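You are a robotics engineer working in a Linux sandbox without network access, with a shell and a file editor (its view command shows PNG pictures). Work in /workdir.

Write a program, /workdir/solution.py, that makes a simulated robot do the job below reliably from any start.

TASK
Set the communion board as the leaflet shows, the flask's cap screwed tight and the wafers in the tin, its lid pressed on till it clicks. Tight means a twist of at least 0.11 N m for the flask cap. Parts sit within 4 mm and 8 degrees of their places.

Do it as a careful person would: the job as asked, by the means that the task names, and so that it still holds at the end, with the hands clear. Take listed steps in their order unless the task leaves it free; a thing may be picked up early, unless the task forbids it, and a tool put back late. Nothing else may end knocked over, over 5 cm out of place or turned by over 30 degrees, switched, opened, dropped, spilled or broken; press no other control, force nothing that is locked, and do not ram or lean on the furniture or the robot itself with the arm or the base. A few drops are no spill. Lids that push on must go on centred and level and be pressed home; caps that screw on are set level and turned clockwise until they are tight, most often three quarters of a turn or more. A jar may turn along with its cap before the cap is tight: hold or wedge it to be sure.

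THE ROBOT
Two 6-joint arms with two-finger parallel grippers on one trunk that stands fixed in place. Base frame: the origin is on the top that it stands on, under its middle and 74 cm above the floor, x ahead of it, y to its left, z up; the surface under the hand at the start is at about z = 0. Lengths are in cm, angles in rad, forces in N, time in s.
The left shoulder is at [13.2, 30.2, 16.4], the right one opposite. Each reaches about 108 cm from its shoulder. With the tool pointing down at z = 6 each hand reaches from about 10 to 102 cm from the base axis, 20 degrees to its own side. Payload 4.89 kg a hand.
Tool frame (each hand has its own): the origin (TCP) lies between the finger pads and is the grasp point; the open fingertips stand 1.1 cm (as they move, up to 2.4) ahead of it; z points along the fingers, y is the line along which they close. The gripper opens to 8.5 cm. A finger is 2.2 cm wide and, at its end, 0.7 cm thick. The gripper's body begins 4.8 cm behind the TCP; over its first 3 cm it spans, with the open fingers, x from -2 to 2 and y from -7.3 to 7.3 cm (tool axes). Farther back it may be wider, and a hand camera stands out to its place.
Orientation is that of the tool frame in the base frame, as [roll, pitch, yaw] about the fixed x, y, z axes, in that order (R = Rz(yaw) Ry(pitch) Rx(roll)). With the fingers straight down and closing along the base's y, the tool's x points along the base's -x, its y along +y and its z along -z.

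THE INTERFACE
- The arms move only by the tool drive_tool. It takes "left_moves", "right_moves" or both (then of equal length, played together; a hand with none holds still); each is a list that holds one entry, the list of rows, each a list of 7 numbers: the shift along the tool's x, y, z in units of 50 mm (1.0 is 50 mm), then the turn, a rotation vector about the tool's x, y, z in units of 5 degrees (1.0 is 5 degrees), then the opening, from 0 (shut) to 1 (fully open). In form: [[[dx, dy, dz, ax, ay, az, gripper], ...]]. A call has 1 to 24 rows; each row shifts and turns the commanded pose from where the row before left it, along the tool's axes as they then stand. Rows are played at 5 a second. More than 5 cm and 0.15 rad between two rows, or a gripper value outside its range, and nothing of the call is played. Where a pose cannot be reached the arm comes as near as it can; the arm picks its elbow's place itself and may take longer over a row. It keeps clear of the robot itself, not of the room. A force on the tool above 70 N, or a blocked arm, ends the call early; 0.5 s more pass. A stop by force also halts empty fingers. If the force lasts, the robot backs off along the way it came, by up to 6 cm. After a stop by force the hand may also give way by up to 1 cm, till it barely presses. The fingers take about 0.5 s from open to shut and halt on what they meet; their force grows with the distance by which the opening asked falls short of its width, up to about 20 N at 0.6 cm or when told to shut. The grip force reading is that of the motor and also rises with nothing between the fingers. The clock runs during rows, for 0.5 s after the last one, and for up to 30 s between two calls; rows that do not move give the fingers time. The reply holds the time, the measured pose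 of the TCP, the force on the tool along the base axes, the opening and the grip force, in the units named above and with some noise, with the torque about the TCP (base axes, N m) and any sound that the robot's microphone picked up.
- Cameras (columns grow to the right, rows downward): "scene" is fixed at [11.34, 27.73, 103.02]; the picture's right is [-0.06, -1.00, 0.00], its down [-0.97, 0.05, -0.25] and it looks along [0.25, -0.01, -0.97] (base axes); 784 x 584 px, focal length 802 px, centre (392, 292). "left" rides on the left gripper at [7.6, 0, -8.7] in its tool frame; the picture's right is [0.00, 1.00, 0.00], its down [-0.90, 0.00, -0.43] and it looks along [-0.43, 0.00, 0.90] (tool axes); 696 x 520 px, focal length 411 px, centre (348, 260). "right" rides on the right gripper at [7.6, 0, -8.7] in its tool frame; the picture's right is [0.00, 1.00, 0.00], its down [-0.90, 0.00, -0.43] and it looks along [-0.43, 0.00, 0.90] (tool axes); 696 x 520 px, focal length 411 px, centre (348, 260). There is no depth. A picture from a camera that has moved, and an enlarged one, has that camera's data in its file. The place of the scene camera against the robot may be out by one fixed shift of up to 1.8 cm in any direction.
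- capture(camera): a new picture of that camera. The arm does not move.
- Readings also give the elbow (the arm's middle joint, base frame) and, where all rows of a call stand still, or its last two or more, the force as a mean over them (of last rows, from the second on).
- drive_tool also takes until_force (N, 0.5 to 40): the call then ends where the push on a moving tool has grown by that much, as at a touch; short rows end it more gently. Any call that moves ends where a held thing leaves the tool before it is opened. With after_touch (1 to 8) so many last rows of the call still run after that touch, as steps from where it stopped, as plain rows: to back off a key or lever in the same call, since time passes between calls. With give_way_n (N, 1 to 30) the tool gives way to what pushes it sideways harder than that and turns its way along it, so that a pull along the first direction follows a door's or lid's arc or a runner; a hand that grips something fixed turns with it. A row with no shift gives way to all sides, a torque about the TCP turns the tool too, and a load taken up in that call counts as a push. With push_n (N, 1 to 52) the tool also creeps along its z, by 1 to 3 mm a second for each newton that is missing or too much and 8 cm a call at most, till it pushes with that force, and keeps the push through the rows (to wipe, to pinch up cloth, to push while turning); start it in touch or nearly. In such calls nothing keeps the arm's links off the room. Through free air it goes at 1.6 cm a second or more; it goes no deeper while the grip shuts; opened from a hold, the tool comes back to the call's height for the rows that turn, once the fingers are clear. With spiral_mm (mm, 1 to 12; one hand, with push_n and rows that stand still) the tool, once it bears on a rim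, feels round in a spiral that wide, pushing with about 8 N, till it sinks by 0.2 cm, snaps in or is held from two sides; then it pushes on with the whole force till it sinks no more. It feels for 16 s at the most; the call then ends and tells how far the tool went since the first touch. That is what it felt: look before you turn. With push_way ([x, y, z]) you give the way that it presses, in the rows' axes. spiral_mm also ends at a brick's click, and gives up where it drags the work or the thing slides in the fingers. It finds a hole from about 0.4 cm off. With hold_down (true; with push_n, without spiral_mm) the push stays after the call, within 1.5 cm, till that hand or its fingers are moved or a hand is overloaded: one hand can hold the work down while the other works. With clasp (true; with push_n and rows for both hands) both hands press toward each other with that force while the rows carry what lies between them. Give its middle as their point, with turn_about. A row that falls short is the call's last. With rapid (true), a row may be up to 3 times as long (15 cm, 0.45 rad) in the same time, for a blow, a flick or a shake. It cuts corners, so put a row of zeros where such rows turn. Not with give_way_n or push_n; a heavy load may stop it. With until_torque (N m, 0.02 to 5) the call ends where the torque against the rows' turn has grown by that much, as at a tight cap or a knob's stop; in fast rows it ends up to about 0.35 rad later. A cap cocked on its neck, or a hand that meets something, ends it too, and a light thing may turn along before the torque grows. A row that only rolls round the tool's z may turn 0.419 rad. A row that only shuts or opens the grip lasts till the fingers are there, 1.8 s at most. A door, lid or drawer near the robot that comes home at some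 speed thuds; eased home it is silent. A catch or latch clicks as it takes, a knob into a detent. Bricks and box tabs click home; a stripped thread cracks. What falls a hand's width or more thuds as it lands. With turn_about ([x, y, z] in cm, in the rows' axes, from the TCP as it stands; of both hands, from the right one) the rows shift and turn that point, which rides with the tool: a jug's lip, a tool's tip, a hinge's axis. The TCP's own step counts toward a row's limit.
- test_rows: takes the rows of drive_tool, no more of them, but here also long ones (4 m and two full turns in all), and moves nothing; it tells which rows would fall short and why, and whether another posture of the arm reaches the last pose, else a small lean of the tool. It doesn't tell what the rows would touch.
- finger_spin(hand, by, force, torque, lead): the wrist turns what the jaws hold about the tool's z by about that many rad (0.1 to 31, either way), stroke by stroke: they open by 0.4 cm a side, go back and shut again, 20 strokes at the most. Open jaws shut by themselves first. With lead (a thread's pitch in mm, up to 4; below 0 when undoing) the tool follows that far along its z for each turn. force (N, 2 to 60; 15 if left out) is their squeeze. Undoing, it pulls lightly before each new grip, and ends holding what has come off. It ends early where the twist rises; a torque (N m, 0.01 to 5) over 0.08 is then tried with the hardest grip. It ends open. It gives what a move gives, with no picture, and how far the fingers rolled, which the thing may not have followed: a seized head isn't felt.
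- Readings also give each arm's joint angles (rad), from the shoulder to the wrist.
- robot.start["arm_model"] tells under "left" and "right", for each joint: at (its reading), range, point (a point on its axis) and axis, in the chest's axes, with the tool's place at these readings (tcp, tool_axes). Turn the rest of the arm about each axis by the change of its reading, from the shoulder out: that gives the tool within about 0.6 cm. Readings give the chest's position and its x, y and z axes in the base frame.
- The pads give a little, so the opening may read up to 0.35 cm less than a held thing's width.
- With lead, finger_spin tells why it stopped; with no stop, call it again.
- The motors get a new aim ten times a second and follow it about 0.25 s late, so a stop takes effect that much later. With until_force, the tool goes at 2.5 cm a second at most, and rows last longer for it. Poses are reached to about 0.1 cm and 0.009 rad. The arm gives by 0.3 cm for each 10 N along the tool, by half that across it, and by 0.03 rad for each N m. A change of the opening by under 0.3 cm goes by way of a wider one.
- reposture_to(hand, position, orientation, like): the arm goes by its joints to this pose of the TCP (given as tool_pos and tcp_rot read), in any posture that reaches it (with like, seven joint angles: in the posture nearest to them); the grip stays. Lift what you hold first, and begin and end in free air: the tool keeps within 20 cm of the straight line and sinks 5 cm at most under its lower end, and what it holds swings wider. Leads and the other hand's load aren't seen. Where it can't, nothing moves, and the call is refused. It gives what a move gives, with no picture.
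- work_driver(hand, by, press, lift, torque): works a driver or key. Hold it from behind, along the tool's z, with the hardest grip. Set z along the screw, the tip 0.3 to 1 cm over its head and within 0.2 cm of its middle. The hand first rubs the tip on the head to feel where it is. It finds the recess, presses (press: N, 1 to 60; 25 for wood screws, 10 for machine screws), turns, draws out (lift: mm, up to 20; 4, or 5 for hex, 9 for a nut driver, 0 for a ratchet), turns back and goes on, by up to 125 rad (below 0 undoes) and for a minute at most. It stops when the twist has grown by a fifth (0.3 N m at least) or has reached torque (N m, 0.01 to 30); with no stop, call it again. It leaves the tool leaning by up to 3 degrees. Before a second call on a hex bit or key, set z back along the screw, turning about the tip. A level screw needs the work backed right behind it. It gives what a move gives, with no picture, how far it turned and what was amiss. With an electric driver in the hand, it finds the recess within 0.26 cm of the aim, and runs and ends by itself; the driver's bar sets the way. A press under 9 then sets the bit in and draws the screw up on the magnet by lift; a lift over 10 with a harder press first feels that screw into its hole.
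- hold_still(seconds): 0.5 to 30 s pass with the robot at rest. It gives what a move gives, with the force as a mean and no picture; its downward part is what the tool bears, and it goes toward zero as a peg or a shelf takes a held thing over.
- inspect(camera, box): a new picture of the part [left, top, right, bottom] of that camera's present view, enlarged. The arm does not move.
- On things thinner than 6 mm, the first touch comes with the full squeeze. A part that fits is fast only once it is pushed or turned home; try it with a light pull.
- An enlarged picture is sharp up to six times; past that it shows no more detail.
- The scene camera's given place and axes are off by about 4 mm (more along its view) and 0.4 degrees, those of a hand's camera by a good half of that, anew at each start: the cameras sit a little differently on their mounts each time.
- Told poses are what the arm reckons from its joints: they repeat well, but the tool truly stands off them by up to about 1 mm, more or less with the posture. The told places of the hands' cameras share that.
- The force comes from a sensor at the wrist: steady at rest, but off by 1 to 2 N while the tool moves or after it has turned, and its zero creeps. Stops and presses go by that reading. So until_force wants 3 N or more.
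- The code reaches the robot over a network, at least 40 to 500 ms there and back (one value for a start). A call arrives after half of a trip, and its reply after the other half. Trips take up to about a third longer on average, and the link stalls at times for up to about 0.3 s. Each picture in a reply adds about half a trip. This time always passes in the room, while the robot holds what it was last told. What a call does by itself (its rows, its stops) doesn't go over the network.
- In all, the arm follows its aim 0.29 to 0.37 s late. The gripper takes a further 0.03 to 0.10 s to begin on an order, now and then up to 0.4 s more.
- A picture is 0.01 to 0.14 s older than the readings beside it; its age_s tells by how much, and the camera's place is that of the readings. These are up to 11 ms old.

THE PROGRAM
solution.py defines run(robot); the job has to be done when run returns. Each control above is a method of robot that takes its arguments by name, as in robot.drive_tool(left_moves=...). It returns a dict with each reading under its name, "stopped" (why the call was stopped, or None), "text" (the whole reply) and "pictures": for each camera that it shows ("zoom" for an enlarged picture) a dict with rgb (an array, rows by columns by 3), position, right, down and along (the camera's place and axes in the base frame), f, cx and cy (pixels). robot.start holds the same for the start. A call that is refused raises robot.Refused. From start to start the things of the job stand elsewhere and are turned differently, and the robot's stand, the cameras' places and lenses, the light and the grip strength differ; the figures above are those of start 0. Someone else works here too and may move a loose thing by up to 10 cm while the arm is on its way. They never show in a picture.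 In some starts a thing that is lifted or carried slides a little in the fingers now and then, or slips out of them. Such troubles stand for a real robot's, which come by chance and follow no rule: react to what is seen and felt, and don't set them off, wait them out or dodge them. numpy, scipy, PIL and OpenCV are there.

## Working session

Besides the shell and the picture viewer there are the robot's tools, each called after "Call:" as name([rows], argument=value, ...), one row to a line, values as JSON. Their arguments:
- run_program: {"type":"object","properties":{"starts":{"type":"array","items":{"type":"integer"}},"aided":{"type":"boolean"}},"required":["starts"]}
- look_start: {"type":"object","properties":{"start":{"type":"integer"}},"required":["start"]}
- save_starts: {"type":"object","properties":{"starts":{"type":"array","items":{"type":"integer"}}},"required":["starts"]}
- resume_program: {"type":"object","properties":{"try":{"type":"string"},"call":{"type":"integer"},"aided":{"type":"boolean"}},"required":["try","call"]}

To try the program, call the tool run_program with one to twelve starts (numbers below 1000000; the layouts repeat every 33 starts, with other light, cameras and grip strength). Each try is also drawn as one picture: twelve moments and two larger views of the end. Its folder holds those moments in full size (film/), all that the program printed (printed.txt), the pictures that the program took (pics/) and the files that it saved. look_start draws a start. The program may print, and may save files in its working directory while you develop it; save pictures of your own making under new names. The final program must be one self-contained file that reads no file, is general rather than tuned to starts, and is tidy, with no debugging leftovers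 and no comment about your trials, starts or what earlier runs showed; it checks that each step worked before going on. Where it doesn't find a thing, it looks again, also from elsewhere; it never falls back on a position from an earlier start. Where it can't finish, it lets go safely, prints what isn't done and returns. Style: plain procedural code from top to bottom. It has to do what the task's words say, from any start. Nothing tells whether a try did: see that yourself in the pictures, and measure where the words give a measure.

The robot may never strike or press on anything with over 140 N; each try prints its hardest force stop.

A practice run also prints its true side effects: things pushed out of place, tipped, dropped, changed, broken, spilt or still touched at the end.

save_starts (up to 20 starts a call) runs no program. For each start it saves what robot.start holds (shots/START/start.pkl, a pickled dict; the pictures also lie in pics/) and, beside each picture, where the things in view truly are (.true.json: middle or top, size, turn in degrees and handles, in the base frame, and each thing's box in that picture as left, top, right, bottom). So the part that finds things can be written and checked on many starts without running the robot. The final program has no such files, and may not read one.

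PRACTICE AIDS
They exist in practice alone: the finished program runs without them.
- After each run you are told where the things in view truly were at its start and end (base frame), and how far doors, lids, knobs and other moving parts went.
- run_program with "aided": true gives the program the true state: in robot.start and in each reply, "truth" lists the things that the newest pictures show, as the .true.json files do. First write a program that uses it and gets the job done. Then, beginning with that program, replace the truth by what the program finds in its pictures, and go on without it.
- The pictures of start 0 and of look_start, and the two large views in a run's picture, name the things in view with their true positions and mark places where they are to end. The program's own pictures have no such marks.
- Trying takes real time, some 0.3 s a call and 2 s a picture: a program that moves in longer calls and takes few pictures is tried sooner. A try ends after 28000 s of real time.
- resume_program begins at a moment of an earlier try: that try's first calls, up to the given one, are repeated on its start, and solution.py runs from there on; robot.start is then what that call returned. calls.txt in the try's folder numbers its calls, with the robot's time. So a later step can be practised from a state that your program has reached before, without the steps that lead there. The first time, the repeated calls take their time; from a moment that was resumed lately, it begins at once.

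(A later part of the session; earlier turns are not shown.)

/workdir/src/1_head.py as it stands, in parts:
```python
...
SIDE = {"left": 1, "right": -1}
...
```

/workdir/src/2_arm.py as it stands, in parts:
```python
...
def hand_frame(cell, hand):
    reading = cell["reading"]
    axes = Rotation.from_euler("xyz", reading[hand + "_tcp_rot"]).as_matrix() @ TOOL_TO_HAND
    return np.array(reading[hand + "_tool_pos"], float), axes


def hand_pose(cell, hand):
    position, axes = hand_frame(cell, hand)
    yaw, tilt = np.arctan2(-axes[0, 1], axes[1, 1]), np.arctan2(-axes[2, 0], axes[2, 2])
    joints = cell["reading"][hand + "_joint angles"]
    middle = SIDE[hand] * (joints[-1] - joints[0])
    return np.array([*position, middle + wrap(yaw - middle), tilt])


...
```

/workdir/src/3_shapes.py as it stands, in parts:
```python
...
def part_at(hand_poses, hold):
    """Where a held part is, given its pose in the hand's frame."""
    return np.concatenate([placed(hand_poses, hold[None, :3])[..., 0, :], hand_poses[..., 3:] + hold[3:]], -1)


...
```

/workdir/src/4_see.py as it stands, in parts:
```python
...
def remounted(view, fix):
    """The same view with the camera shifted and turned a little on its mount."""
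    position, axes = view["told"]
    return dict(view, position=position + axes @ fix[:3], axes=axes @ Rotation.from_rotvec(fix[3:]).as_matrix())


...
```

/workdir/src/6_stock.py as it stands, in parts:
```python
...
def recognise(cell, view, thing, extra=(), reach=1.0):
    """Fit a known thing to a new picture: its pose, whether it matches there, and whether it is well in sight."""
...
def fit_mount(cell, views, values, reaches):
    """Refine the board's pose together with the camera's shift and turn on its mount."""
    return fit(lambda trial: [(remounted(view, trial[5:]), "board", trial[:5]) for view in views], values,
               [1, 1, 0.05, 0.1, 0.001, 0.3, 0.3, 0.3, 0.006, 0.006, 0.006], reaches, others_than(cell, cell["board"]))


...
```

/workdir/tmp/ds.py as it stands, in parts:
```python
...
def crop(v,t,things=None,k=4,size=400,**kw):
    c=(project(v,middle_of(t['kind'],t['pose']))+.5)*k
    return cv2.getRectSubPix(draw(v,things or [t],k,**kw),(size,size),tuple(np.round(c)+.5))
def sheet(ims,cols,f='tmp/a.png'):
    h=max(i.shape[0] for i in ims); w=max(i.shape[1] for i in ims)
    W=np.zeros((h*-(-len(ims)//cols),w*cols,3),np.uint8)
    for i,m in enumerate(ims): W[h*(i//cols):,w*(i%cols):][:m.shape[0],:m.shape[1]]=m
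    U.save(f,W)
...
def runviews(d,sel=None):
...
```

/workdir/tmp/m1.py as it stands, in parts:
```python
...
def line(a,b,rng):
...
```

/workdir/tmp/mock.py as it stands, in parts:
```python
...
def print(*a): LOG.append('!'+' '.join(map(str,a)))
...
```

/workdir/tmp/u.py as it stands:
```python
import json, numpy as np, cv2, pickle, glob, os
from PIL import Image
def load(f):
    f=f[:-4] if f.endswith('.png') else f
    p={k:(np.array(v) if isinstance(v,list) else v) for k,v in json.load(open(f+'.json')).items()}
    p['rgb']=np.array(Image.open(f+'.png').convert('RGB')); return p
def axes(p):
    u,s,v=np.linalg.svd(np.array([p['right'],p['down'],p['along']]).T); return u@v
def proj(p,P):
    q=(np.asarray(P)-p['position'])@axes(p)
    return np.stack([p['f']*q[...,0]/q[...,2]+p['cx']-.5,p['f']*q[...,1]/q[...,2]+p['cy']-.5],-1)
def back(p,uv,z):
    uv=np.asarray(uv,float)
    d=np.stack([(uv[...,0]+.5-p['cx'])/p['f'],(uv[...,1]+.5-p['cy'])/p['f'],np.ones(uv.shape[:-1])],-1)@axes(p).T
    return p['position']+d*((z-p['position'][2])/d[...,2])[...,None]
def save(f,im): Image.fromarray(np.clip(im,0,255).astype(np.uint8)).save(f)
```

View /workdir/runs/045_start2048/film.png

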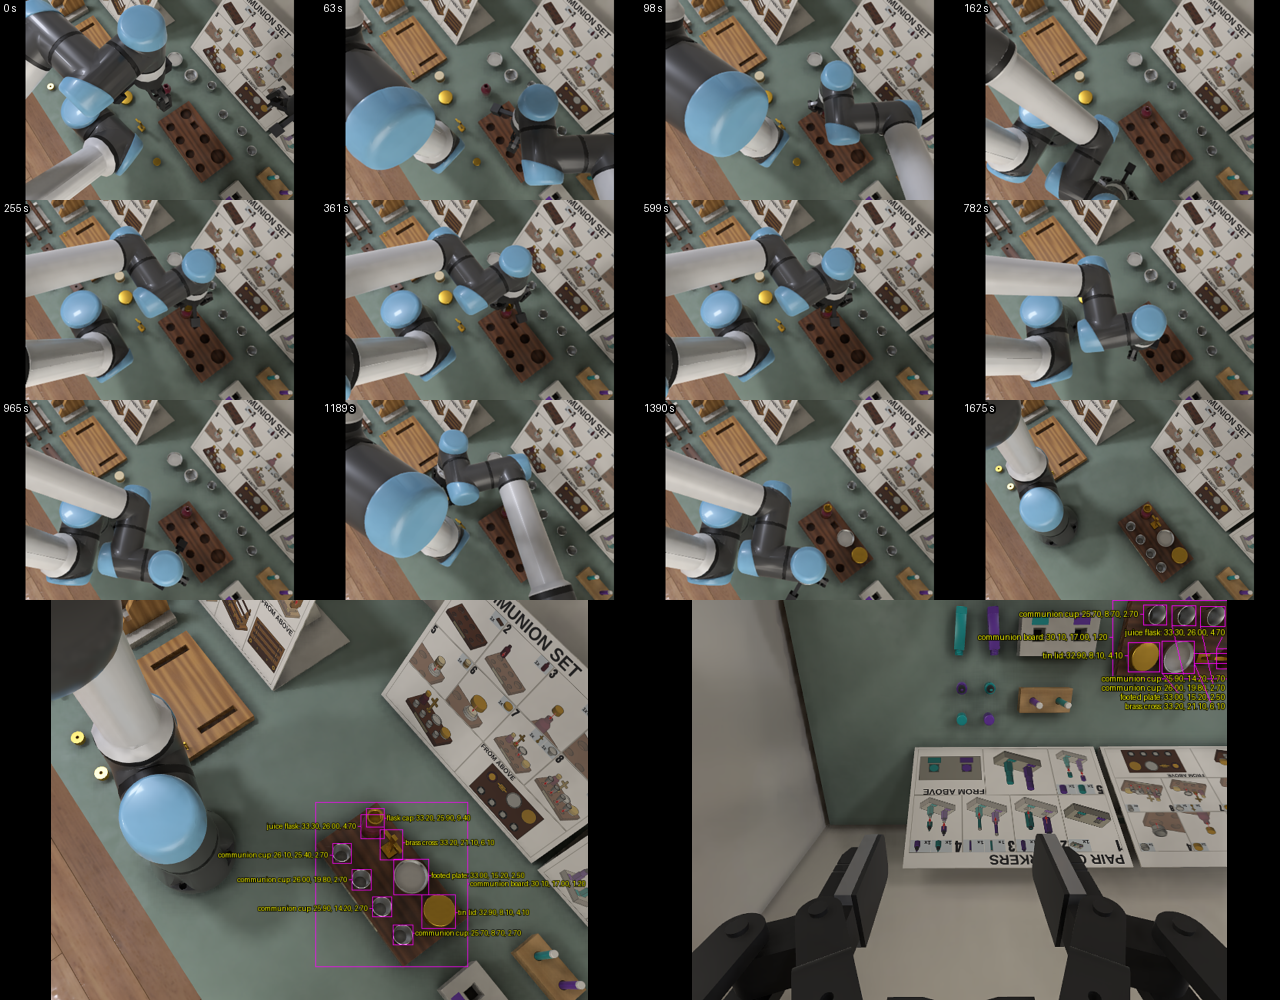

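```bash
cd /workdir && awk -F'[][ ]' '$2>=145 && $2<=217' runs/045_start2048/log.txt | grep -v "cand" | cut -c1-190; cat tmp/ds.py; ls runs/045_start2048/pics | head -70 | tr '\n' ' '
```

```text
[145 225]     l {'until_force': 4} [14.36, 4.3, 2.86] F [0.9, 0.2, 1.1] Tz 0.0 g 2.68 touch  
[147 230] plan 0.1s cap[14.02  4.03  0.   -2.35  0.  ] left cost 1.4 pick [14.02  4.03  2.69  3.67  0.  ] park 0.00 
[150 234]   see cap [ 0.06  0.1  -0.    0.  ] 0.85/2.2 
[150 234]   see board [ 0.01  0.   -0.    0.  ] 0.00/0.0 NO
[153 236]     l {'until_force': 6} [14.13, 4.07, 2.63] F [-0.7, -0.2, 0.0] Tz 0.01 g 4.28   
[154 238]     l {'until_force': 25} [14.06, 4.13, 2.7] F [0.1, 0.3, -0.3] Tz -0.01 g 4.28   
[156 241]   hold G cap [0.05 0.   0.   0.   0.  ] 0.81 gap 2.68
[163 253]   hold C cap [-0.1   0.15 -0.4   0.    0.  ] 0.78 gap 2.68
[163 253]   see board [-0.02  0.03  0.02  0.  ] 0.74/0.4 
[164 253]     l {'until_force': 25} [33.34, 26.11, 12.78] F [0.4, 0.7, -0.5] Tz 0.01 g 2.68   
[165 255]     l {'until_force': 25} [33.4, 26.03, 12.68] F [-0.4, -0.1, 0.4] Tz -0.01 g 2.68   
[166 256]     l {'until_force': 25} [33.51, 26.02, 12.65] F [-0.6, -0.7, -0.3] Tz -0.01 g 2.68   
[167 257]   hold C cap [-0.    0.   -0.05  0.    0.  ] 0.78 gap 2.68
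[167 257]   see board [ 0.   -0.01  0.   -0.  ] 0.75/0.4 
[168 257]     l {'until_force': 25} [33.43, 26.12, 12.15] F [0.0, 0.8, 0.2] Tz 0.02 g 2.68   
[169 259]     l {'until_force': 25} [33.39, 26.02, 12.15] F [0.0, 0.4, -0.2] Tz 0.0 g 2.68   
[170 260]     l {'until_force': 25} [33.48, 26.03, 12.11] F [-0.2, -0.5, -0.1] Tz 0.0 g 2.68   
[170 261]   landing [33.43 26.05 11.17  1.02  0.  ]
[171 261]     l {'until_force': 4} [33.43, 26.07, 11.28] F [-0.2, -0.5, 0.6] Tz -0.01 g 2.68 touch  
[174 267]   see cap [-0.01  0.02 -0.   -0.  ] 0.00/2.1 NO
[174 267] !! SETBACK the cap did not show in place
[177 272]   see board [ 0.03  0.   -0.01 -0.  ] 0.83/1.7 
[177 272]   see cap [ 0.06  0.    0.   -0.  ] 0.00/2.0 NO
[181 279]   see board [-0.03 -0.03 -0.01  0.  ] 0.81/0.7 
[181 279]   see cap [ 0.01  0.03  0.   -0.  ] 0.00/2.1 NO
[185 290]   see board [ 0.02  0.   -0.03  0.  ] 0.80/1.2 
[185 290]   see cap [-0.05 -0.03  0.    0.  ] 0.00/2.1 NO
[188 296]   see board [-0.01  0.03  0.   -0.  ] 0.83/1.7 
[188 296]   see flask [-0.06  0.01  0.    0.02] 0.62/1.3 
[188 296] == do_step ('cap', (-9.2, 3.0), 7.4, 8.6)
[191 300] stock 0.3s 2 views cap[31.28 21.13  2.4  -0.   -0.  ] missing []
[191 300] plan 0.1s cap[31.28 21.13  2.4  -0.   -0.  ] left cost 2.8 pick [31.28 21.13  5.09  1.04  0.  ] park 0.00 
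[194 305]   see cap [-0.03  0.18  0.    0.  ] 0.81/2.2 
[194 305]   see board [ 0.02  0.    0.03 -0.  ] 0.77/0.6 
[194 305]   see cup [ 0.04 -0.   -0.   -0.01] 0.70/2.2 
[194 305]   see cup [0. 0. 0. 0.] 0.00/0.0 NO
[197 307]     l {'until_force': 6} [31.25, 21.31, 5.08] F [0.4, 0.2, 0.3] Tz 0.02 g 4.36   
[199 310]   hold G cap [-0.1   0.15 -0.    0.    0.  ] 0.76 gap 2.6
[205 316]   hold C cap [ 0.05  0.   -0.    0.    0.  ] 0.67 gap 2.6
[205 316]   see board [-0.01 -0.03  0.02  0.  ] 0.75/0.4 
[206 316]     l {'until_force': 25} [33.45, 26.12, 12.29] F [0.5, 0.2, -0.8] Tz 0.0 g 2.6   
[207 318]     l {'until_force': 25} [33.39, 26.04, 12.29] F [-0.3, 0.1, -0.2] Tz 0.01 g 2.6   
[208 320]     l {'until_force': 25} [33.47, 26.09, 12.28] F [0.3, -0.4, 0.0] Tz 0.0 g 2.6   
[209 321]   hold C cap [0.   0.05 0.05 0.   0.  ] 0.75 gap 2.6
[209 321]   see board [ 0.01  0.02  0.01 -0.  ] 0.74/0.4 
[210 321]     l {'until_force': 25} [33.45, 26.11, 11.57] F [-0.5, -0.5, 0.2] Tz -0.02 g 2.6   
[211 322]     l {'until_force': 25} [33.56, 26.03, 11.67] F [-0.2, 0.3, -0.6] Tz 0.01 g 2.6   
[212 324]     l {'until_force': 25} [33.45, 26.09, 11.59] F [0.1, -0.2, 0.3] Tz -0.01 g 2.6   
[212 325]   landing [33.48 26.08 10.64  1.28  0.  ]
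[213 325]     l {'until_force': 4} [33.41, 26.05, 11.27] F [-0.3, -0.2, 1.1] Tz -0.01 g 2.6 touch  
[214 326]     l {'until_force': 25} [33.46, 26.1, 12.72] F [-0.4, -0.2, -0.8] Tz -0.02 g 2.6   
[215 328]     l {'until_force': 25} [33.53, 26.05, 12.77] F [0.2, 0.0, 0.2] Tz 0.0 g 2.6   
[216 329]     l {'until_force': 25} [33.53, 26.06, 12.76] F [0.8, 0.2, -0.6] Tz 0.01 g 2.6   
[217 330]   hold B cap [ 0.08  0.    0.    0.   -0.06] 0.77 gap 2.6
import sys,time; sys.path.insert(0,'tmp')
import u as U, glob, pickle, json
import numpy as np
np.set_printoptions(precision=3,suppress=True,linewidth=200)
for f in sorted(glob.glob('src/[1-9]_*.py')): exec(compile(open(f).read(),f,'exec'))
NAME={'communion cup':'cup','juice flask':'flask','wafer pack':'wafers','footed plate':'plate','brass cross':'cross','flask cap':'cap','tin lid':'lid','bread tin':'tin','communion board':'board'}
def mkcell(s):
    st=pickle.load(open(f'shots/{s%33}/start.pkl','rb'))
    return dict(robot=None,reading=st,heard='',gap={h:8.5 for h in SIDE},base={h:np.add(st['arm_model'][h]['point'][0],st['chest position']) for h in SIDE},tints={},mount={})
def truth(T):
    return [dict(kind=NAME[t['name']],pose=np.array([*t['centre'][:2],0,np.radians(t['yaw']),0])) for t in T if t['name'] in NAME]
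def dataset(s):
    D,T=pickle.load(open(f'runs/013_start{s}/data.pkl','rb')); cell=mkcell(s)
    fs=[f for f in sorted(glob.glob(f'runs/013_start{s}/pics/*.png')) if '000_' not in f]; V=[]
    for d,f in zip(D,fs):
        d['rgb']=U.load(f)['rgb']; cell['reading']=d['reading']
        v=view_of(cell,d['cam'],d); v.update(tag=d['tag'],rgb=d['rgb'],file=f); V.append(v)
    return cell,V,truth(T)
def draw(v,things,k=2,mask=True,occl=False):
    im=v['rgb'].astype(float); im=(im/255)**.7*255
    if mask: im[v['range']<900]=im[v['range']<900]*.6+[60,0,60]
    im=cv2.resize(im.astype(np.uint8),None,fx=k,fy=k,interpolation=cv2.INTER_CUBIC)
    for t in things:
        p,n=outline(v,t['kind'],t['pose'],[o for o in things if o is not t] if occl else ())
        for q in project(v,placed(t['pose'],p)):
            if abs(q).max()<2000: cv2.circle(im,tuple(int(round(a)) for a in (q+.5)*k-.5),1,(0,255,255),-1)
    return im
def crop(v,t,things=None,k=4,size=400,**kw):
    c=(project(v,middle_of(t['kind'],t['pose']))+.5)*k
    return cv2.getRectSubPix(draw(v,things or [t],k,**kw),(size,size),tuple(np.round(c)+.5))
def sheet(ims,cols,f='tmp/a.png'):
    h=max(i.shape[0] for i in ims); w=max(i.shape[1] for i in ims)
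    W=np.zeros((h*-(-len(ims)//cols),w*cols,3),np.uint8)
    for i,m in enumerate(ims): W[h*(i//cols):,w*(i%cols):][:m.shape[0],:m.shape[1]]=m
    U.save(f,W)
def calibrated(s):
    cell,V,T=dataset(s); M=pickle.load(open('tmp/mounts.pkl','rb'))
    V=[remounted(v,M[s,v['camera']][5:]) if (s,v['camera']) in M else v for v in V]
    return cell,V,T
def runviews(d,sel=None):
    P=pickle.load(open(f'{d}/data.pkl','rb'))
    fs=sorted([f for f in glob.glob(f'{d}/pics/*.png') if '/000_' not in f],key=lambda f:int(f.split('/')[-1].split('_')[0])); V=[]; tints={}
    assert len(fs)==len(P),(len(fs),len(P))
    for i,(p,f) in enumerate(zip(P,fs)):
        if sel and not sel(p) and i>2: continue
        cell=dict(p['cell'],tints=tints,views=[]); pic=dict(p['pic'],rgb=U.load(f)['rgb'])
        v=view_of(cell,p['cam'],pic); v.update(rgb=pic['rgb'],file=f,cell=cell,call=p['call'],by=p['by'],truth=p['truth'])
        if not sel or sel(p): V.append(v)
    return V
def surveyset(d,upto=10):
    """first views of a run, remounted, with the cell just before take_stock and the truth"""
    P=pickle.load(open(f'{d}/data.pkl','rb')); last=P[upto-1]['call']
    V=runviews(d,lambda p:p['call']<=last); cell=dict(P[10]['cell'],tints=V[-1]['cell']['tints'])
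    cell['views']=[remounted(v,cell['mount'].get(v['camera'],np.zeros(6))) for v in V]
    cell['things']=[cell['board']]; cell['fallen']=set()
    s=int(d.split('start')[1]); T=truth(json.load(open(f'shots/{s%33}/pics/000_right.true.json'))['things'])
    for v in V:
        for u in truth(v['truth'] or []):
            if not any(np.linalg.norm(u['pose'][:2]-w['pose'][:2])<1 for w in T): T.append(u)
    if not V[0]['truth']: T=pickle.load(open('tmp/layouts.pkl','rb'))[s%33]
    cell['load']={}
    return cell,cell['views'],T
def allruns():
    import os
    return list({int(d.split('start')[1]):d for d in sorted(glob.glob('runs/*_start*')) if os.path.exists(d+'/data.pkl') and d>'runs/024'}.values())
def fixcell(c):
    if np.ndim(c['clutter'])==2: c['clutter']=np.array([c['clutter'],0*c['clutter']],float)
    return c
000_left.json 000_left.png 000_right.json 000_right.png 000_scene.json 000_scene.png 006_right.json 006_right.png 009_right.json 009_right.png 013_right.json 013_right.png 016_right.json 016_right.png 020_right.json 020_right.png 024_right.json 024_right.png 028_right.json 028_right.png 034_right.json 034_right.png 039_right.json 039_right.png 047_right.json 047_right.png 057_right.json 057_right.png 064_right.json 064_right.png 069_right.json 069_right.png 078_right.json 078_right.png 089_left.json 089_left.png 094_left.json 094_left.png 099_left.json 099_left.png 1006_left.json 1006_left.png 1012_left.json 1012_left.png 1016_left.json 1016_left.png 1023_left.json 1023_left.png 1027_left.json 1027_left.png 102_left.json 102_left.png 1035_left.json 1035_left.png 1041_left.json 1041_left.png 1045_left.json 1045_left.png 1052_left.json 1052_left.png 1056_left.json 1056_left.png 1061_left.json 1061_left.png 1068_left.json 1068_left.png 1072_left.json 1072_left.png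 1079_left.json 1079_left.png 
```

```bash
cd /workdir && cat > tmp/c1.py <<'E'
exec(open('tmp/ds.py').read())
V=runviews('runs/045_start2048',lambda p:p['call'] in (150,156,163,167,174,194,199,209))
ims=[]
for v in V:
    c=v['cell']; h=v['camera']
    if h in c['load']:
        t=dict(kind='cap',pose=part_at(hand_pose(c,h),c['load'][h]['hold']))
    else:
        t=[t for t in c['things'] if t['kind']=='cap'][0]
    im=crop(v,t,k=2,size=400,mask=False)
    cv2.putText(im,str(v['call']),(5,20),0,.7,(255,255,255),2)
    ims.append(im)
sheet(ims,4)
E
python3 tmp/c1.py
```

```text
(no output)
```

View /workdir/tmp/a.png

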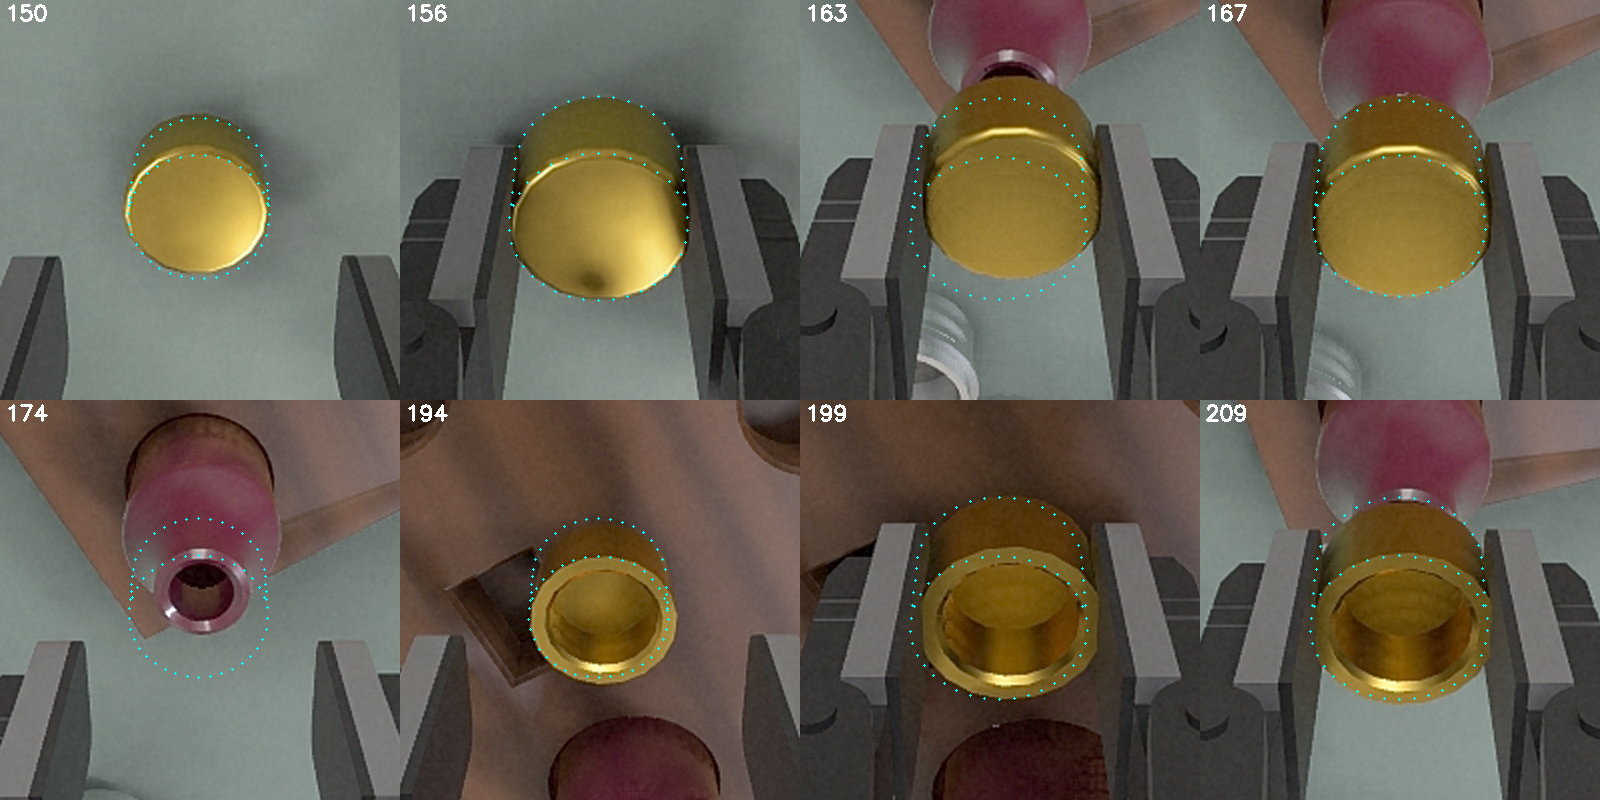

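```bash
cd /workdir && cat > tmp/c2.py <<'E'
exec(open('tmp/ds.py').read())
P=pickle.load(open('runs/045_start2048/data.pkl','rb'))
for p in P:
    if p['cam']!='left' or p['call']>235: continue
    c=p['cell']; pos,ax=hand_frame(c,'left'); pic=p['pic']
    A=np.array([pic['right'],pic['down'],pic['along']]).T
    print(p['call'],p['by'],(np.array(pic['position'])-pos)@ax,(ax.T@A)[:,2],pic['f'],pic['cx'],pic['cy'],c['mount'].get('left'),c['load'].get('left',{}).get('hold'))
V=runviews('runs/045_start2048',lambda p:p['call'] in (156,163,167,199,209) or p['by']=='pick_up' and p['call']<140 and p['cam']=='left' and p['cell']['load'])
ims=[]
for v in V:
    im=cv2.resize(v['rgb'][250:450,250:450],None,fx=2,fy=2); cv2.putText(im,str(v['call']),(5,20),0,.7,(255,255,255),2); cv2.line(im,(0,120),(400,120),(255,0,0),1); cv2.line(im,(200,0),(200,400),(255,0,0),1); ims.append(im)
sheet(ims,4)
E
python3 tmp/c2.py
```

```text
72 look_with [-7.633  0.147  8.79 ] [ 0.431  0.002 -0.902] 411.4 348.0 260.0 None None
76 look_with [-7.719 -0.13   8.82 ] [ 0.43  -0.001 -0.903] 411.4 348.0 260.0 None None
80 look_with [-7.376 -0.056  8.795] [ 0.432 -0.001 -0.902] 411.4 348.0 260.0 None None
83 pick_up [-7.459 -0.114  8.861] [ 0.431 -0.002 -0.902] 411.4 348.0 260.0 [ 0.041  0.099  0.232 -0.003 -0.001 -0.001] None
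91 pick_up [-7.456 -0.127  8.882] [ 0.429 -0.002 -0.903] 411.4 348.0 260.0 [ 0.041  0.099  0.232 -0.003 -0.001 -0.001] [ 0.422  0.    -2.837  0.    -0.262]
96 line_up [-7.424  0.006  8.866] [ 0.432 -0.001 -0.902] 411.4 348.0 260.0 [ 0.041  0.099  0.232 -0.003 -0.001 -0.001] [ 0.422 -0.1   -2.837  0.    -0.262]
100 line_up [-7.399 -0.015  8.882] [ 0.43  -0.001 -0.903] 411.4 348.0 260.0 [ 0.041  0.099  0.232 -0.003 -0.001 -0.001] [ 0.47   0.    -2.824  0.    -0.262]
109 pick_up [-7.369 -0.041  8.808] [ 0.431 -0.001 -0.903] 411.4 348.0 260.0 [ 0.041  0.099  0.232 -0.003 -0.001 -0.001] None
113 look_with [-7.706 -0.152  8.804] [ 0.429 -0.001 -0.903] 411.4 348.0 260.0 [ 0.041  0.099  0.232 -0.003 -0.001 -0.001] None
116 look_with [-7.638 -0.193  8.825] [ 0.431 -0.001 -0.903] 411.4 348.0 260.0 [ 0.041  0.099  0.232 -0.003 -0.001 -0.001] None
120 look_with [-7.705  0.149  8.85 ] [ 0.43  -0.    -0.903] 411.4 348.0 260.0 [ 0.041  0.099  0.232 -0.003 -0.001 -0.001] None
124 pick_up [-7.355 -0.091  8.785] [ 0.43  -0.    -0.903] 411.4 348.0 260.0 [ 0.041  0.099  0.232 -0.003 -0.001 -0.001] None
132 pick_up [-7.361 -0.07   8.786] [ 0.431 -0.001 -0.902] 411.4 348.0 260.0 [ 0.041  0.099  0.232 -0.003 -0.001 -0.001] [-0.426  0.    -2.867  0.     0.262]
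137 line_up [-7.374 -0.042  8.788] [ 0.431 -0.001 -0.903] 411.4 348.0 260.0 [ 0.041  0.099  0.232 -0.003 -0.001 -0.001] [-0.329 -0.05  -2.893  0.     0.262]
141 line_up [-7.353 -0.091  8.731] [ 0.431 -0.001 -0.903] 411.4 348.0 260.0 [ 0.041  0.099  0.232 -0.003 -0.001 -0.001] [-0.342 -0.05  -2.942  0.     0.262]
150 pick_up [-7.363 -0.032  8.815] [ 0.431 -0.002 -0.902] 411.4 348.0 260.0 [ 0.041  0.099  0.232 -0.003 -0.001 -0.001] None
156 pick_up [-7.379 -0.015  8.815] [ 0.431 -0.    -0.902] 411.4 348.0 260.0 [ 0.041  0.099  0.232 -0.003 -0.001 -0.001] [-0.008  0.    -2.69   0.     0.   ]
163 line_up [-7.739  0.179  8.85 ] [ 0.431 -0.001 -0.903] 411.4 348.0 260.0 [ 0.041  0.099  0.232 -0.003 -0.001 -0.001] [ 0.042  0.    -2.69   0.     0.   ]
167 line_up [-7.722  0.141  8.815] [ 0.429  0.    -0.903] 411.4 348.0 260.0 [ 0.041  0.099  0.232 -0.003 -0.001 -0.001] [-0.058  0.15  -3.09   0.     0.   ]
174 make_trip [-7.719  0.102  8.84 ] [ 0.43  -0.    -0.903] 411.4 348.0 260.0 [ 0.041  0.099  0.232 -0.003 -0.001 -0.001] None
177 look_with [-7.676 -0.11   8.835] [ 0.429 -0.001 -0.903] 411.4 348.0 260.0 [ 0.041  0.099  0.232 -0.003 -0.001 -0.001] None
181 look_with [-7.576  0.21   8.8  ] [ 0.431  0.001 -0.902] 411.4 348.0 260.0 [ 0.041  0.099  0.232 -0.003 -0.001 -0.001] None
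185 look_with [-7.395 -0.107  8.79 ] [ 0.431 -0.001 -0.903] 411.4 348.0 260.0 [ 0.041  0.099  0.232 -0.003 -0.001 -0.001] None
188 look_with [-7.719 -0.14   8.801] [ 0.429 -0.    -0.903] 411.4 348.0 260.0 [ 0.041  0.099  0.232 -0.003 -0.001 -0.001] None
191 look_with [-7.743 -0.069  8.81 ] [ 0.43  -0.002 -0.903] 411.4 348.0 260.0 [ 0.041  0.099  0.232 -0.003 -0.001 -0.001] None
194 pick_up [-7.692  0.137  8.82 ] [ 0.429 -0.    -0.903] 411.4 348.0 260.0 [ 0.041  0.099  0.232 -0.003 -0.001 -0.001] None
199 pick_up [-7.739  0.118  8.805] [ 0.431  0.001 -0.903] 411.4 348.0 260.0 [ 0.041  0.099  0.232 -0.003 -0.001 -0.001] [-0.002  0.    -2.67   0.    -0.   ]
205 line_up [-7.709  0.146  8.831] [ 0.429  0.001 -0.903] 411.4 348.0 260.0 [ 0.041  0.099  0.232 -0.003 -0.001 -0.001] [-0.102  0.15  -2.67   0.    -0.   ]
209 line_up [-7.691  0.165  8.815] [ 0.431 -0.001 -0.902] 411.4 348.0 260.0 [ 0.041  0.099  0.232 -0.003 -0.001 -0.001] [-0.052  0.15  -2.67   0.    -0.   ]
217 lower [-7.706  0.184  8.805] [ 0.431 -0.    -0.902] 411.4 348.0 260.0 [ 0.041  0.099  0.232 -0.003 -0.001 -0.001] [-0.052  0.2   -2.67   0.    -0.   ]
221 line_up [-7.732  0.141  8.817] [ 0.431 -0.    -0.902] 411.4 348.0 260.0 [ 0.041  0.099  0.232 -0.003 -0.001 -0.001] [ 0.032  0.2   -2.668  0.    -0.06 ]
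225 line_up [-7.699  0.132  8.826] [ 0.429  0.001 -0.903] 411.4 348.0 260.0 [ 0.041  0.099  0.232 -0.003 -0.001 -0.001] [ 0.032  0.2   -2.668  0.    -0.06 ]
234 lower [-7.681  0.161  8.825] [ 0.431 -0.001 -0.903] 411.4 348.0 260.0 [ 0.041  0.099  0.232 -0.003 -0.001 -0.001] [ 0.036  0.2   -2.733  0.    -0.06 ]
```

View /workdir/tmp/a.png

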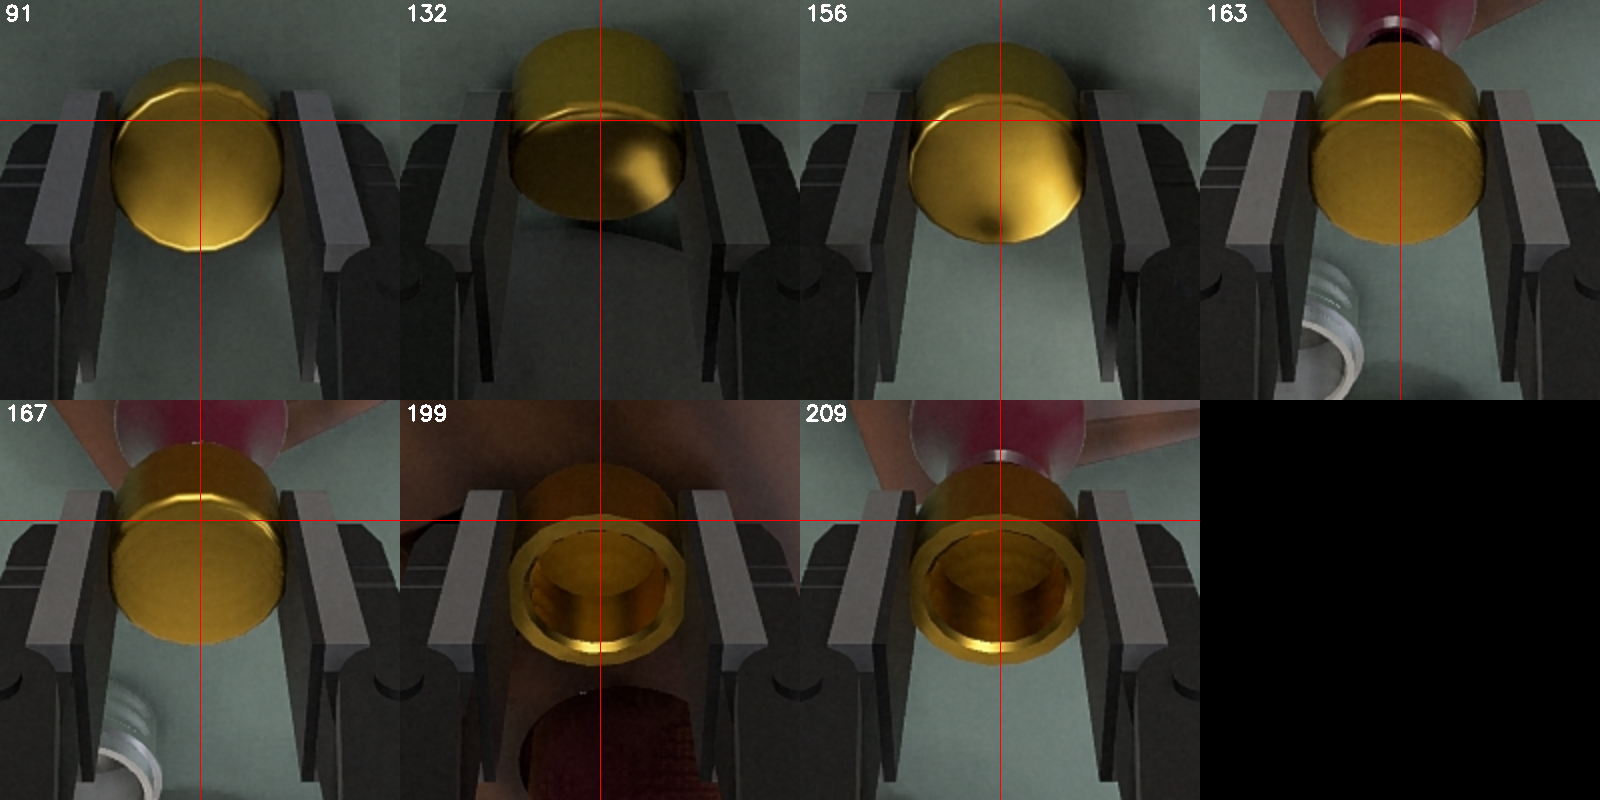

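```bash
cd /workdir && cat > tmp/c3.py <<'E'
exec(open('tmp/ds.py').read())
np.set_printoptions(precision=2)
for d in sorted(glob.glob('runs/04[2-5]_start*')):
    try: P=pickle.load(open(d+'/data.pkl','rb'))
    except Exception: continue
    out=[]
    for h in SIDE:
        A=[];b=[];rot=[]
        for p in P:
            if p['cam']!=h: continue
            pos,ax=hand_frame(p['cell'],h); pic=p['pic']
            A.append(np.hstack([ax,np.eye(3)[:,:2]])); b.append(np.array(pic['position'])-pos)
        if len(A)<6: continue
        A=np.concatenate(A); b=np.concatenate(b)
        x=np.linalg.lstsq(A,b,rcond=None)[0]; r=(A@x-b).reshape(-1,3)
        out.append('%s n%d m%s d%s res%s'%(h[0],len(r),x[:3],x[3:],r.std(0)))
    print(d[5:],P[0]['cell']['reading']['chest position'],*out)
E
python3 tmp/c3.py
```

```text
042_start2013 [0.01, 0.0, 16.4] l n37 m[-7.57  0.    8.79] d[ 0.07 -0.14] res[0.02 0.02 0.01] r n34 m[-7.57 -0.01  8.72] d[-0.01 -0.08] res[0.02 0.02 0.02]
042_start2018 [-0.02, -0.01, 16.39] l n34 m[-7.57  0.    8.81] d[-0.18  0.02] res[0.02 0.02 0.01] r n39 m[-7.57  0.    8.72] d[-0.07  0.06] res[0.02 0.02 0.02]
042_start2019 [-0.0, -0.01, 16.4] l n47 m[-7.57 -0.    8.8 ] d[ 0.07 -0.16] res[0.02 0.02 0.01] r n66 m[-7.57  0.    8.73] d[-0.02 -0.09] res[0.01 0.02 0.02]
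042_start2020 [-0.01, 0.0, 16.41] l n65 m[-7.57  0.    8.82] d[0.18 0.05] res[0.02 0.02 0.02] r n139 m[-7.57 -0.    8.73] d[ 0.09 -0.03] res[0.02 0.02 0.02]
042_start2021 [0.0, 0.0, 16.4] l n24 m[-7.58 -0.    8.77] d[ 0.04 -0.11] res[0.02 0.01 0.01] r n65 m[-7.57 -0.    8.72] d[-0.01 -0.05] res[0.02 0.02 0.02]
042_start2022 [0.01, 0.01, 16.39] l n24 m[-7.58 -0.01  8.8 ] d[-0.01 -0.15] res[0.02 0.01 0.02] r n47 m[-7.57 -0.    8.72] d[-0.05 -0.06] res[0.01 0.02 0.02]
042_start2025 [0.01, 0.0, 16.41] r n71 m[-7.57 -0.    8.72] d[ 0.03 -0.05] res[0.02 0.02 0.02]
042_start2027 [-0.0, 0.01, 16.41] l n37 m[-7.58 -0.    8.78] d[0.13 0.06] res[0.02 0.02 0.01] r n41 m[-7.57  0.    8.72] d[ 0.06 -0.  ] res[0.01 0.02 0.01]
042_start2028 [-0.01, -0.02, 16.42] l n22 m[-7.56  0.01  8.79] d[-0.13 -0.06] res[0.02 0.02 0.02] r n51 m[-7.57 -0.    8.72] d[-0.08  0.01] res[0.01 0.02 0.02]
042_start2029 [0.01, -0.01, 16.4] l n15 m[-7.57 -0.    8.8 ] d[-0.12  0.15] res[0.02 0.02 0.02] r n68 m[-7.57 -0.    8.73] d[-0.    0.09] res[0.02 0.02 0.02]
042_start2030 [0.0, 0.01, 16.39] l n14 m[-7.58  0.    8.79] d[-0.11  0.07] res[0.01 0.01 0.01] r n59 m[-7.57 -0.    8.71] d[-0.02  0.07] res[0.02 0.02 0.02]
042_start2031 [0.02, 0.01, 16.41] l n29 m[-7.57 -0.    8.81] d[-0.19 -0.03] res[0.02 0.02 0.01] r n53 m[-7.57  0.    8.73] d[-0.09  0.04] res[0.02 0.02 0.02]
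043_start2032 [0.0, -0.01, 16.41] l n27 m[-7.57 -0.    8.81] d[-0.08  0.16] res[0.02 0.02 0.02] r n48 m[-7.57  0.    8.73] d[0.01 0.09] res[0.02 0.01 0.01]
043_start2036 [0.0, -0.01, 16.41] l n34 m[-7.58 -0.01  8.8 ] d[0.01 0.17] res[0.02 0.02 0.02] r n41 m[-7.57 -0.01  8.72] d[0.05 0.07] res[0.02 0.02 0.02]
043_start2039 [-0.0, -0.02, 16.41] l n20 m[-7.58 -0.    8.81] d[-0.11  0.13] res[0.01 0.02 0.01] r n55 m[-7.57 -0.    8.72] d[-0.01  0.09] res[0.02 0.02 0.02]
043_start2040 [-0.02, 0.0, 16.39] l n42 m[-7.57 -0.01  8.78] d[-0.1   0.09] res[0.02 0.01 0.02] r n67 m[-7.57  0.    8.72] d[-0.02  0.06] res[0.02 0.01 0.02]
043_start2041 [0.01, -0.01, 16.42] l n24 m[-7.58 -0.01  8.8 ] d[0.14 0.1 ] res[0.02 0.02 0.02] r n47 m[-7.57  0.    8.72] d[0.09 0.01] res[0.02 0.02 0.02]
043_start2042 [-0.0, -0.01, 16.4] l n59 m[-7.57 -0.    8.81] d[ 0.11 -0.14] res[0.02 0.02 0.02] r n15 m[-7.56  0.    8.72] d[ 0.01 -0.1 ] res[0.02 0.02 0.02]
043_start2043 [0.01, -0.0, 16.41] l n32 m[-7.57  0.    8.8 ] d[0.14 0.05] res[0.02 0.01 0.02] r n43 m[-7.58  0.    8.72] d[ 0.08 -0.02] res[0.02 0.02 0.02]
043_start2044 [0.01, 0.0, 16.4] l n11 m[-7.57 -0.    8.81] d[-0.19 -0.02] res[0.01 0.02 0.02] r n79 m[-7.57  0.    8.73] d[-0.08  0.04] res[0.02 0.02 0.02]
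043_start2045 [-0.01, 0.01, 16.4] r n68 m[-7.57  0.    8.72] d[-0.06  0.07] res[0.02 0.02 0.02]
043_start2047 [0.02, 0.0, 16.41] r n78 m[-7.57  0.    8.72] d[0.01 0.09] res[0.02 0.02 0.02]
043_start2050 [-0.01, -0.01, 16.4] l n33 m[-7.57  0.    8.77] d[ 0.01 -0.12] res[0.02 0.02 0.02] r n40 m[-7.57 -0.01  8.71] d[-0.03 -0.05] res[0.02 0.02 0.01]
043_start2056 [-0.01, -0.0, 16.41] l n8 m[-7.57 -0.01  8.78] d[0.12 0.1 ] res[0.01 0.01 0.01] r n61 m[-7.57 -0.    8.72] d[0.08 0.01] res[0.02 0.02 0.02]
044_start2040 [-0.02, 0.0, 16.39] l n23 m[-7.56  0.    8.77] d[-0.12  0.09] res[0.03 0.03 0.01] r n23 m[-7.57 -0.    8.71] d[-0.03  0.06] res[0.02 0.01 0.02]
045_start2046 [0.0, 0.0, 16.41] l n40 m[-7.57 -0.    8.81] d[0.18 0.01] res[0.02 0.01 0.02] r n35 m[-7.68 -0.    8.68] d[ 0.08 -0.05] res[0.02 0.02 0.02]
045_start2048 [-0.0, -0.01, 16.4] l n160 m[-7.58  0.    8.82] d[-0.18 -0.07] res[0.02 0.02 0.02] r n23 m[-7.57 -0.    8.72] d[-0.09  0.02] res[0.02 0.02 0.02]
045_start2049 [0.0, 0.01, 16.4] l n53 m[-7.58  0.    8.78] d[0.14 0.01] res[0.02 0.02 0.02] r n30 m[-7.58 -0.01  8.72] d[ 0.06 -0.03] res[0.02 0.01 0.02]
045_start2051 [0.01, -0.01, 16.4] l n34 m[-7.57 -0.    8.79] d[0.09 0.12] res[0.01 0.02 0.02] r n34 m[-7.57  0.    8.72] d[0.08 0.03] res[0.02 0.01 0.01]
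045_start2052 [-0.0, 0.0, 16.4] l n28 m[-7.56  0.01  8.78] d[-0.1   0.12] res[0.02 0.02 0.02] r n41 m[-7.57 -0.    8.72] d[-0.01  0.08] res[0.01 0.02 0.02]
045_start2053 [0.0, -0.0, 16.41] l n34 m[-7.6 -0.   8.8] d[-0.18 -0.06] res[0.02 0.02 0.02] r n48 m[-7.57 -0.    8.73] d[-0.1   0.03] res[0.01 0.01 0.01]
045_start2054 [0.0, -0.01, 16.4] l n34 m[-7.58  0.02  8.79] d[-0.11 -0.15] res[0.02 0.03 0.02] r n86 m[-7.57 -0.    8.72] d[-0.08 -0.03] res[0.02 0.02 0.01]
045_start2055 [0.01, 0.01, 16.38] l n24 m[-7.57  0.01  8.76] d[ 0.1  -0.04] res[0.01 0.02 0.02] r n47 m[-7.57 -0.    8.72] d[ 0.03 -0.04] res[0.02 0.01 0.01]
045_start2057 [-0.01, 0.03, 16.4] l n34 m[-7.58 -0.    8.81] d[-0.13  0.13] res[0.02 0.02 0.02] r n45 m[-7.57  0.01  8.72] d[-0.02  0.09] res[0.02 0.02 0.02]
045_start2058 [-0.01, 0.01, 16.4] r n66 m[-7.57  0.    8.73] d[ 0.07 -0.05] res[0.02 0.02 0.02]
045_start2059 [-0.01, 0.02, 16.42] r n77 m[-7.57  0.    8.72] d[0.05 0.07] res[0.02 0.02 0.02]
045_start2060 [0.0, 0.0, 16.4] l n41 m[-7.58  0.    8.8 ] d[-0.1  -0.11] res[0.02 0.01 0.02] r n44 m[-7.57 -0.    8.72] d[-0.08 -0.02] res[0.02 0.02 0.02]
```

```bash
cd /workdir && cp -r src tmp/src_bak4 && cat > tmp/c4.py <<'E'
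exec(open('tmp/ds.py').read())
np.set_printoptions(precision=2)
E={}
for d in sorted(glob.glob('runs/0[34]*_start*')):
    try: P=pickle.load(open(d+'/data.pkl','rb'))
    except Exception: continue
    if not P or not P[0]['truth'] or P[0]['call']>10 or d<'runs/038': continue
    for h in SIDE:
        L=[p for p in P if p['cam']==h and p['by']=='look_with' and h not in p['cell']['mount']][-3:]
        if len(L)<3: continue
        calls=[p['call'] for p in L]
        try: V=runviews(d,lambda p:p['call'] in calls)
        except AssertionError: continue
        T=[t for t in V[1]['truth'] if t['name']=='communion board']
        if not T: continue
        T=np.array(T[0]['centre'][:2]); out=[]
        for tie in (0,1):
            views=[]
            for v in V:
                pos,ax=v['told']
                if tie:
                    tcp,hx=hand_frame(v['cell'],h); pos=tcp+hx@[-7.6,0,8.7]
                views.append(remounted(dict(v,told=(pos,ax)),np.zeros(6)))
            cell=V[-1]['cell']; board=cell['board']
            seeming = np.concatenate([recognise(cell, view, board, reach=2.0)[0][:3] for view in views])
            effects = np.concatenate([np.hstack([np.eye(3, 2), -view["axes"]]) for view in views])
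            x, y, *shift = np.linalg.lstsq(effects, seeming, rcond=None)[0]
            values = fit_mount(cell, views, [x, y, *board["pose"][2:], *shift, 0, 0, 0], (12, 8, 6, 4, 2.5, 1.5,1.5))
            out.append(values[:2]-T); E.setdefault((h,tie),[]).append(values[:2]-T)
        print(d[5:],h,*out,flush=True)
for k,e in E.items(): print(k,np.mean(e,0),np.std(e,0))
E
timeout 550 python3 tmp/c4.py
```

```text
038_start1013 left [0.15 0.05] [-0.02 -0.03]
038_start1013 right [0.07 0.  ] [-0.02  0.02]
038_start1016 left [-0.19  0.02] [-0.05  0.03]
038_start1016 right [-0.07 -0.01] [ 0.01 -0.04]
038_start1017 left [-0.1   0.17] [-0.01 -0.  ]
038_start1017 right [0.   0.05] [-0.01 -0.04]
038_start1024 right [ 0.03 -0.05] [-0.02  0.02]
038_start1025 left [-0.22  0.04] [-0.11  0.04]
038_start1025 right [-0.08  0.04] [-0.01  0.02]
038_start1033 right [-0.07 -0.06] [ 0.   -0.04]
038_start1040 left [0.22 0.05] [ 0.08 -0.02]
038_start1040 right [ 0.16 -0.01] [ 0.09 -0.01]
038_start1054 left [0.14 0.13] [0.02 0.05]
038_start1054 right [0.1  0.06] [0.03 0.05]
038_start1055 right [-0.11  0.09] [-0.04  0.04]
038_start1064 left [-0.08 -0.14] [-0.02  0.02]
038_start1064 right [-0.05  0.02] [0.01 0.06]
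038_start1077 left [-0.1  -0.08] [-0.09  0.03]
038_start1077 right [-0.06 -0.02] [-0.03  0.03]
039_start1037 left [0.05 0.14] [-0.02 -0.04]
039_start1037 right [0.07 0.  ] [-0.02 -0.06]
040_start1023 left [ 0.16 -0.03] [-0.02 -0.01]
040_start1023 right [ 0.04 -0.1 ] [-0.   -0.03]
040_start1026 left [0.03 0.1 ] [ 0.14 -0.03]
040_start1026 right [ 0.02 -0.  ] [ 0.02 -0.08]
040_start1027 left [-0.02  0.05] [-0.08 -0.05]
040_start1027 right [-0.1  -0.03] [-0.17 -0.08]
040_start1028 left [-0.06  0.08] [0.06 0.01]
040_start1028 right [-0.05  0.06] [-0.03 -0.01]
040_start1029 left [0.06 0.13] [0.01 0.01]
040_start1029 right [0.09 0.09] [0.03 0.04]
040_start1030 left [ 0.17 -0.08] [-0.01 -0.04]
040_start1030 right [ 0.08 -0.08] [ 0.03 -0.02]
040_start1032 left [-0.13  0.11] [-0.02  0.03]
040_start1032 right [-0.01  0.02] [ 0.02 -0.03]
040_start1034 left [0.21 0.2 ] [0.1  0.12]
040_start1034 right [0.1  0.01] [0.03 0.03]
040_start1035 right [ 0.14 -0.06] [ 0.07 -0.06]
040_start1036 right [-0.19  0.04] [-0.11 -0.  ]
040_start1038 left [-0.15 -0.04] [-0.    0.01]
040_start1038 right [-0.07  0.02] [-0.01 -0.01]
040_start1039 left [-0.2   0.06] [-0.06  0.07]
040_start1039 right [-0.08  0.09] [-0.    0.06]
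('left', 0) [-0.    0.05] [0.14 0.09]
('left', 1) [-0.01  0.01] [0.06 0.04]
('right', 0) [-0.    0.01] [0.09 0.05]
('right', 1) [-0.01 -0.01] [0.05 0.04]
```

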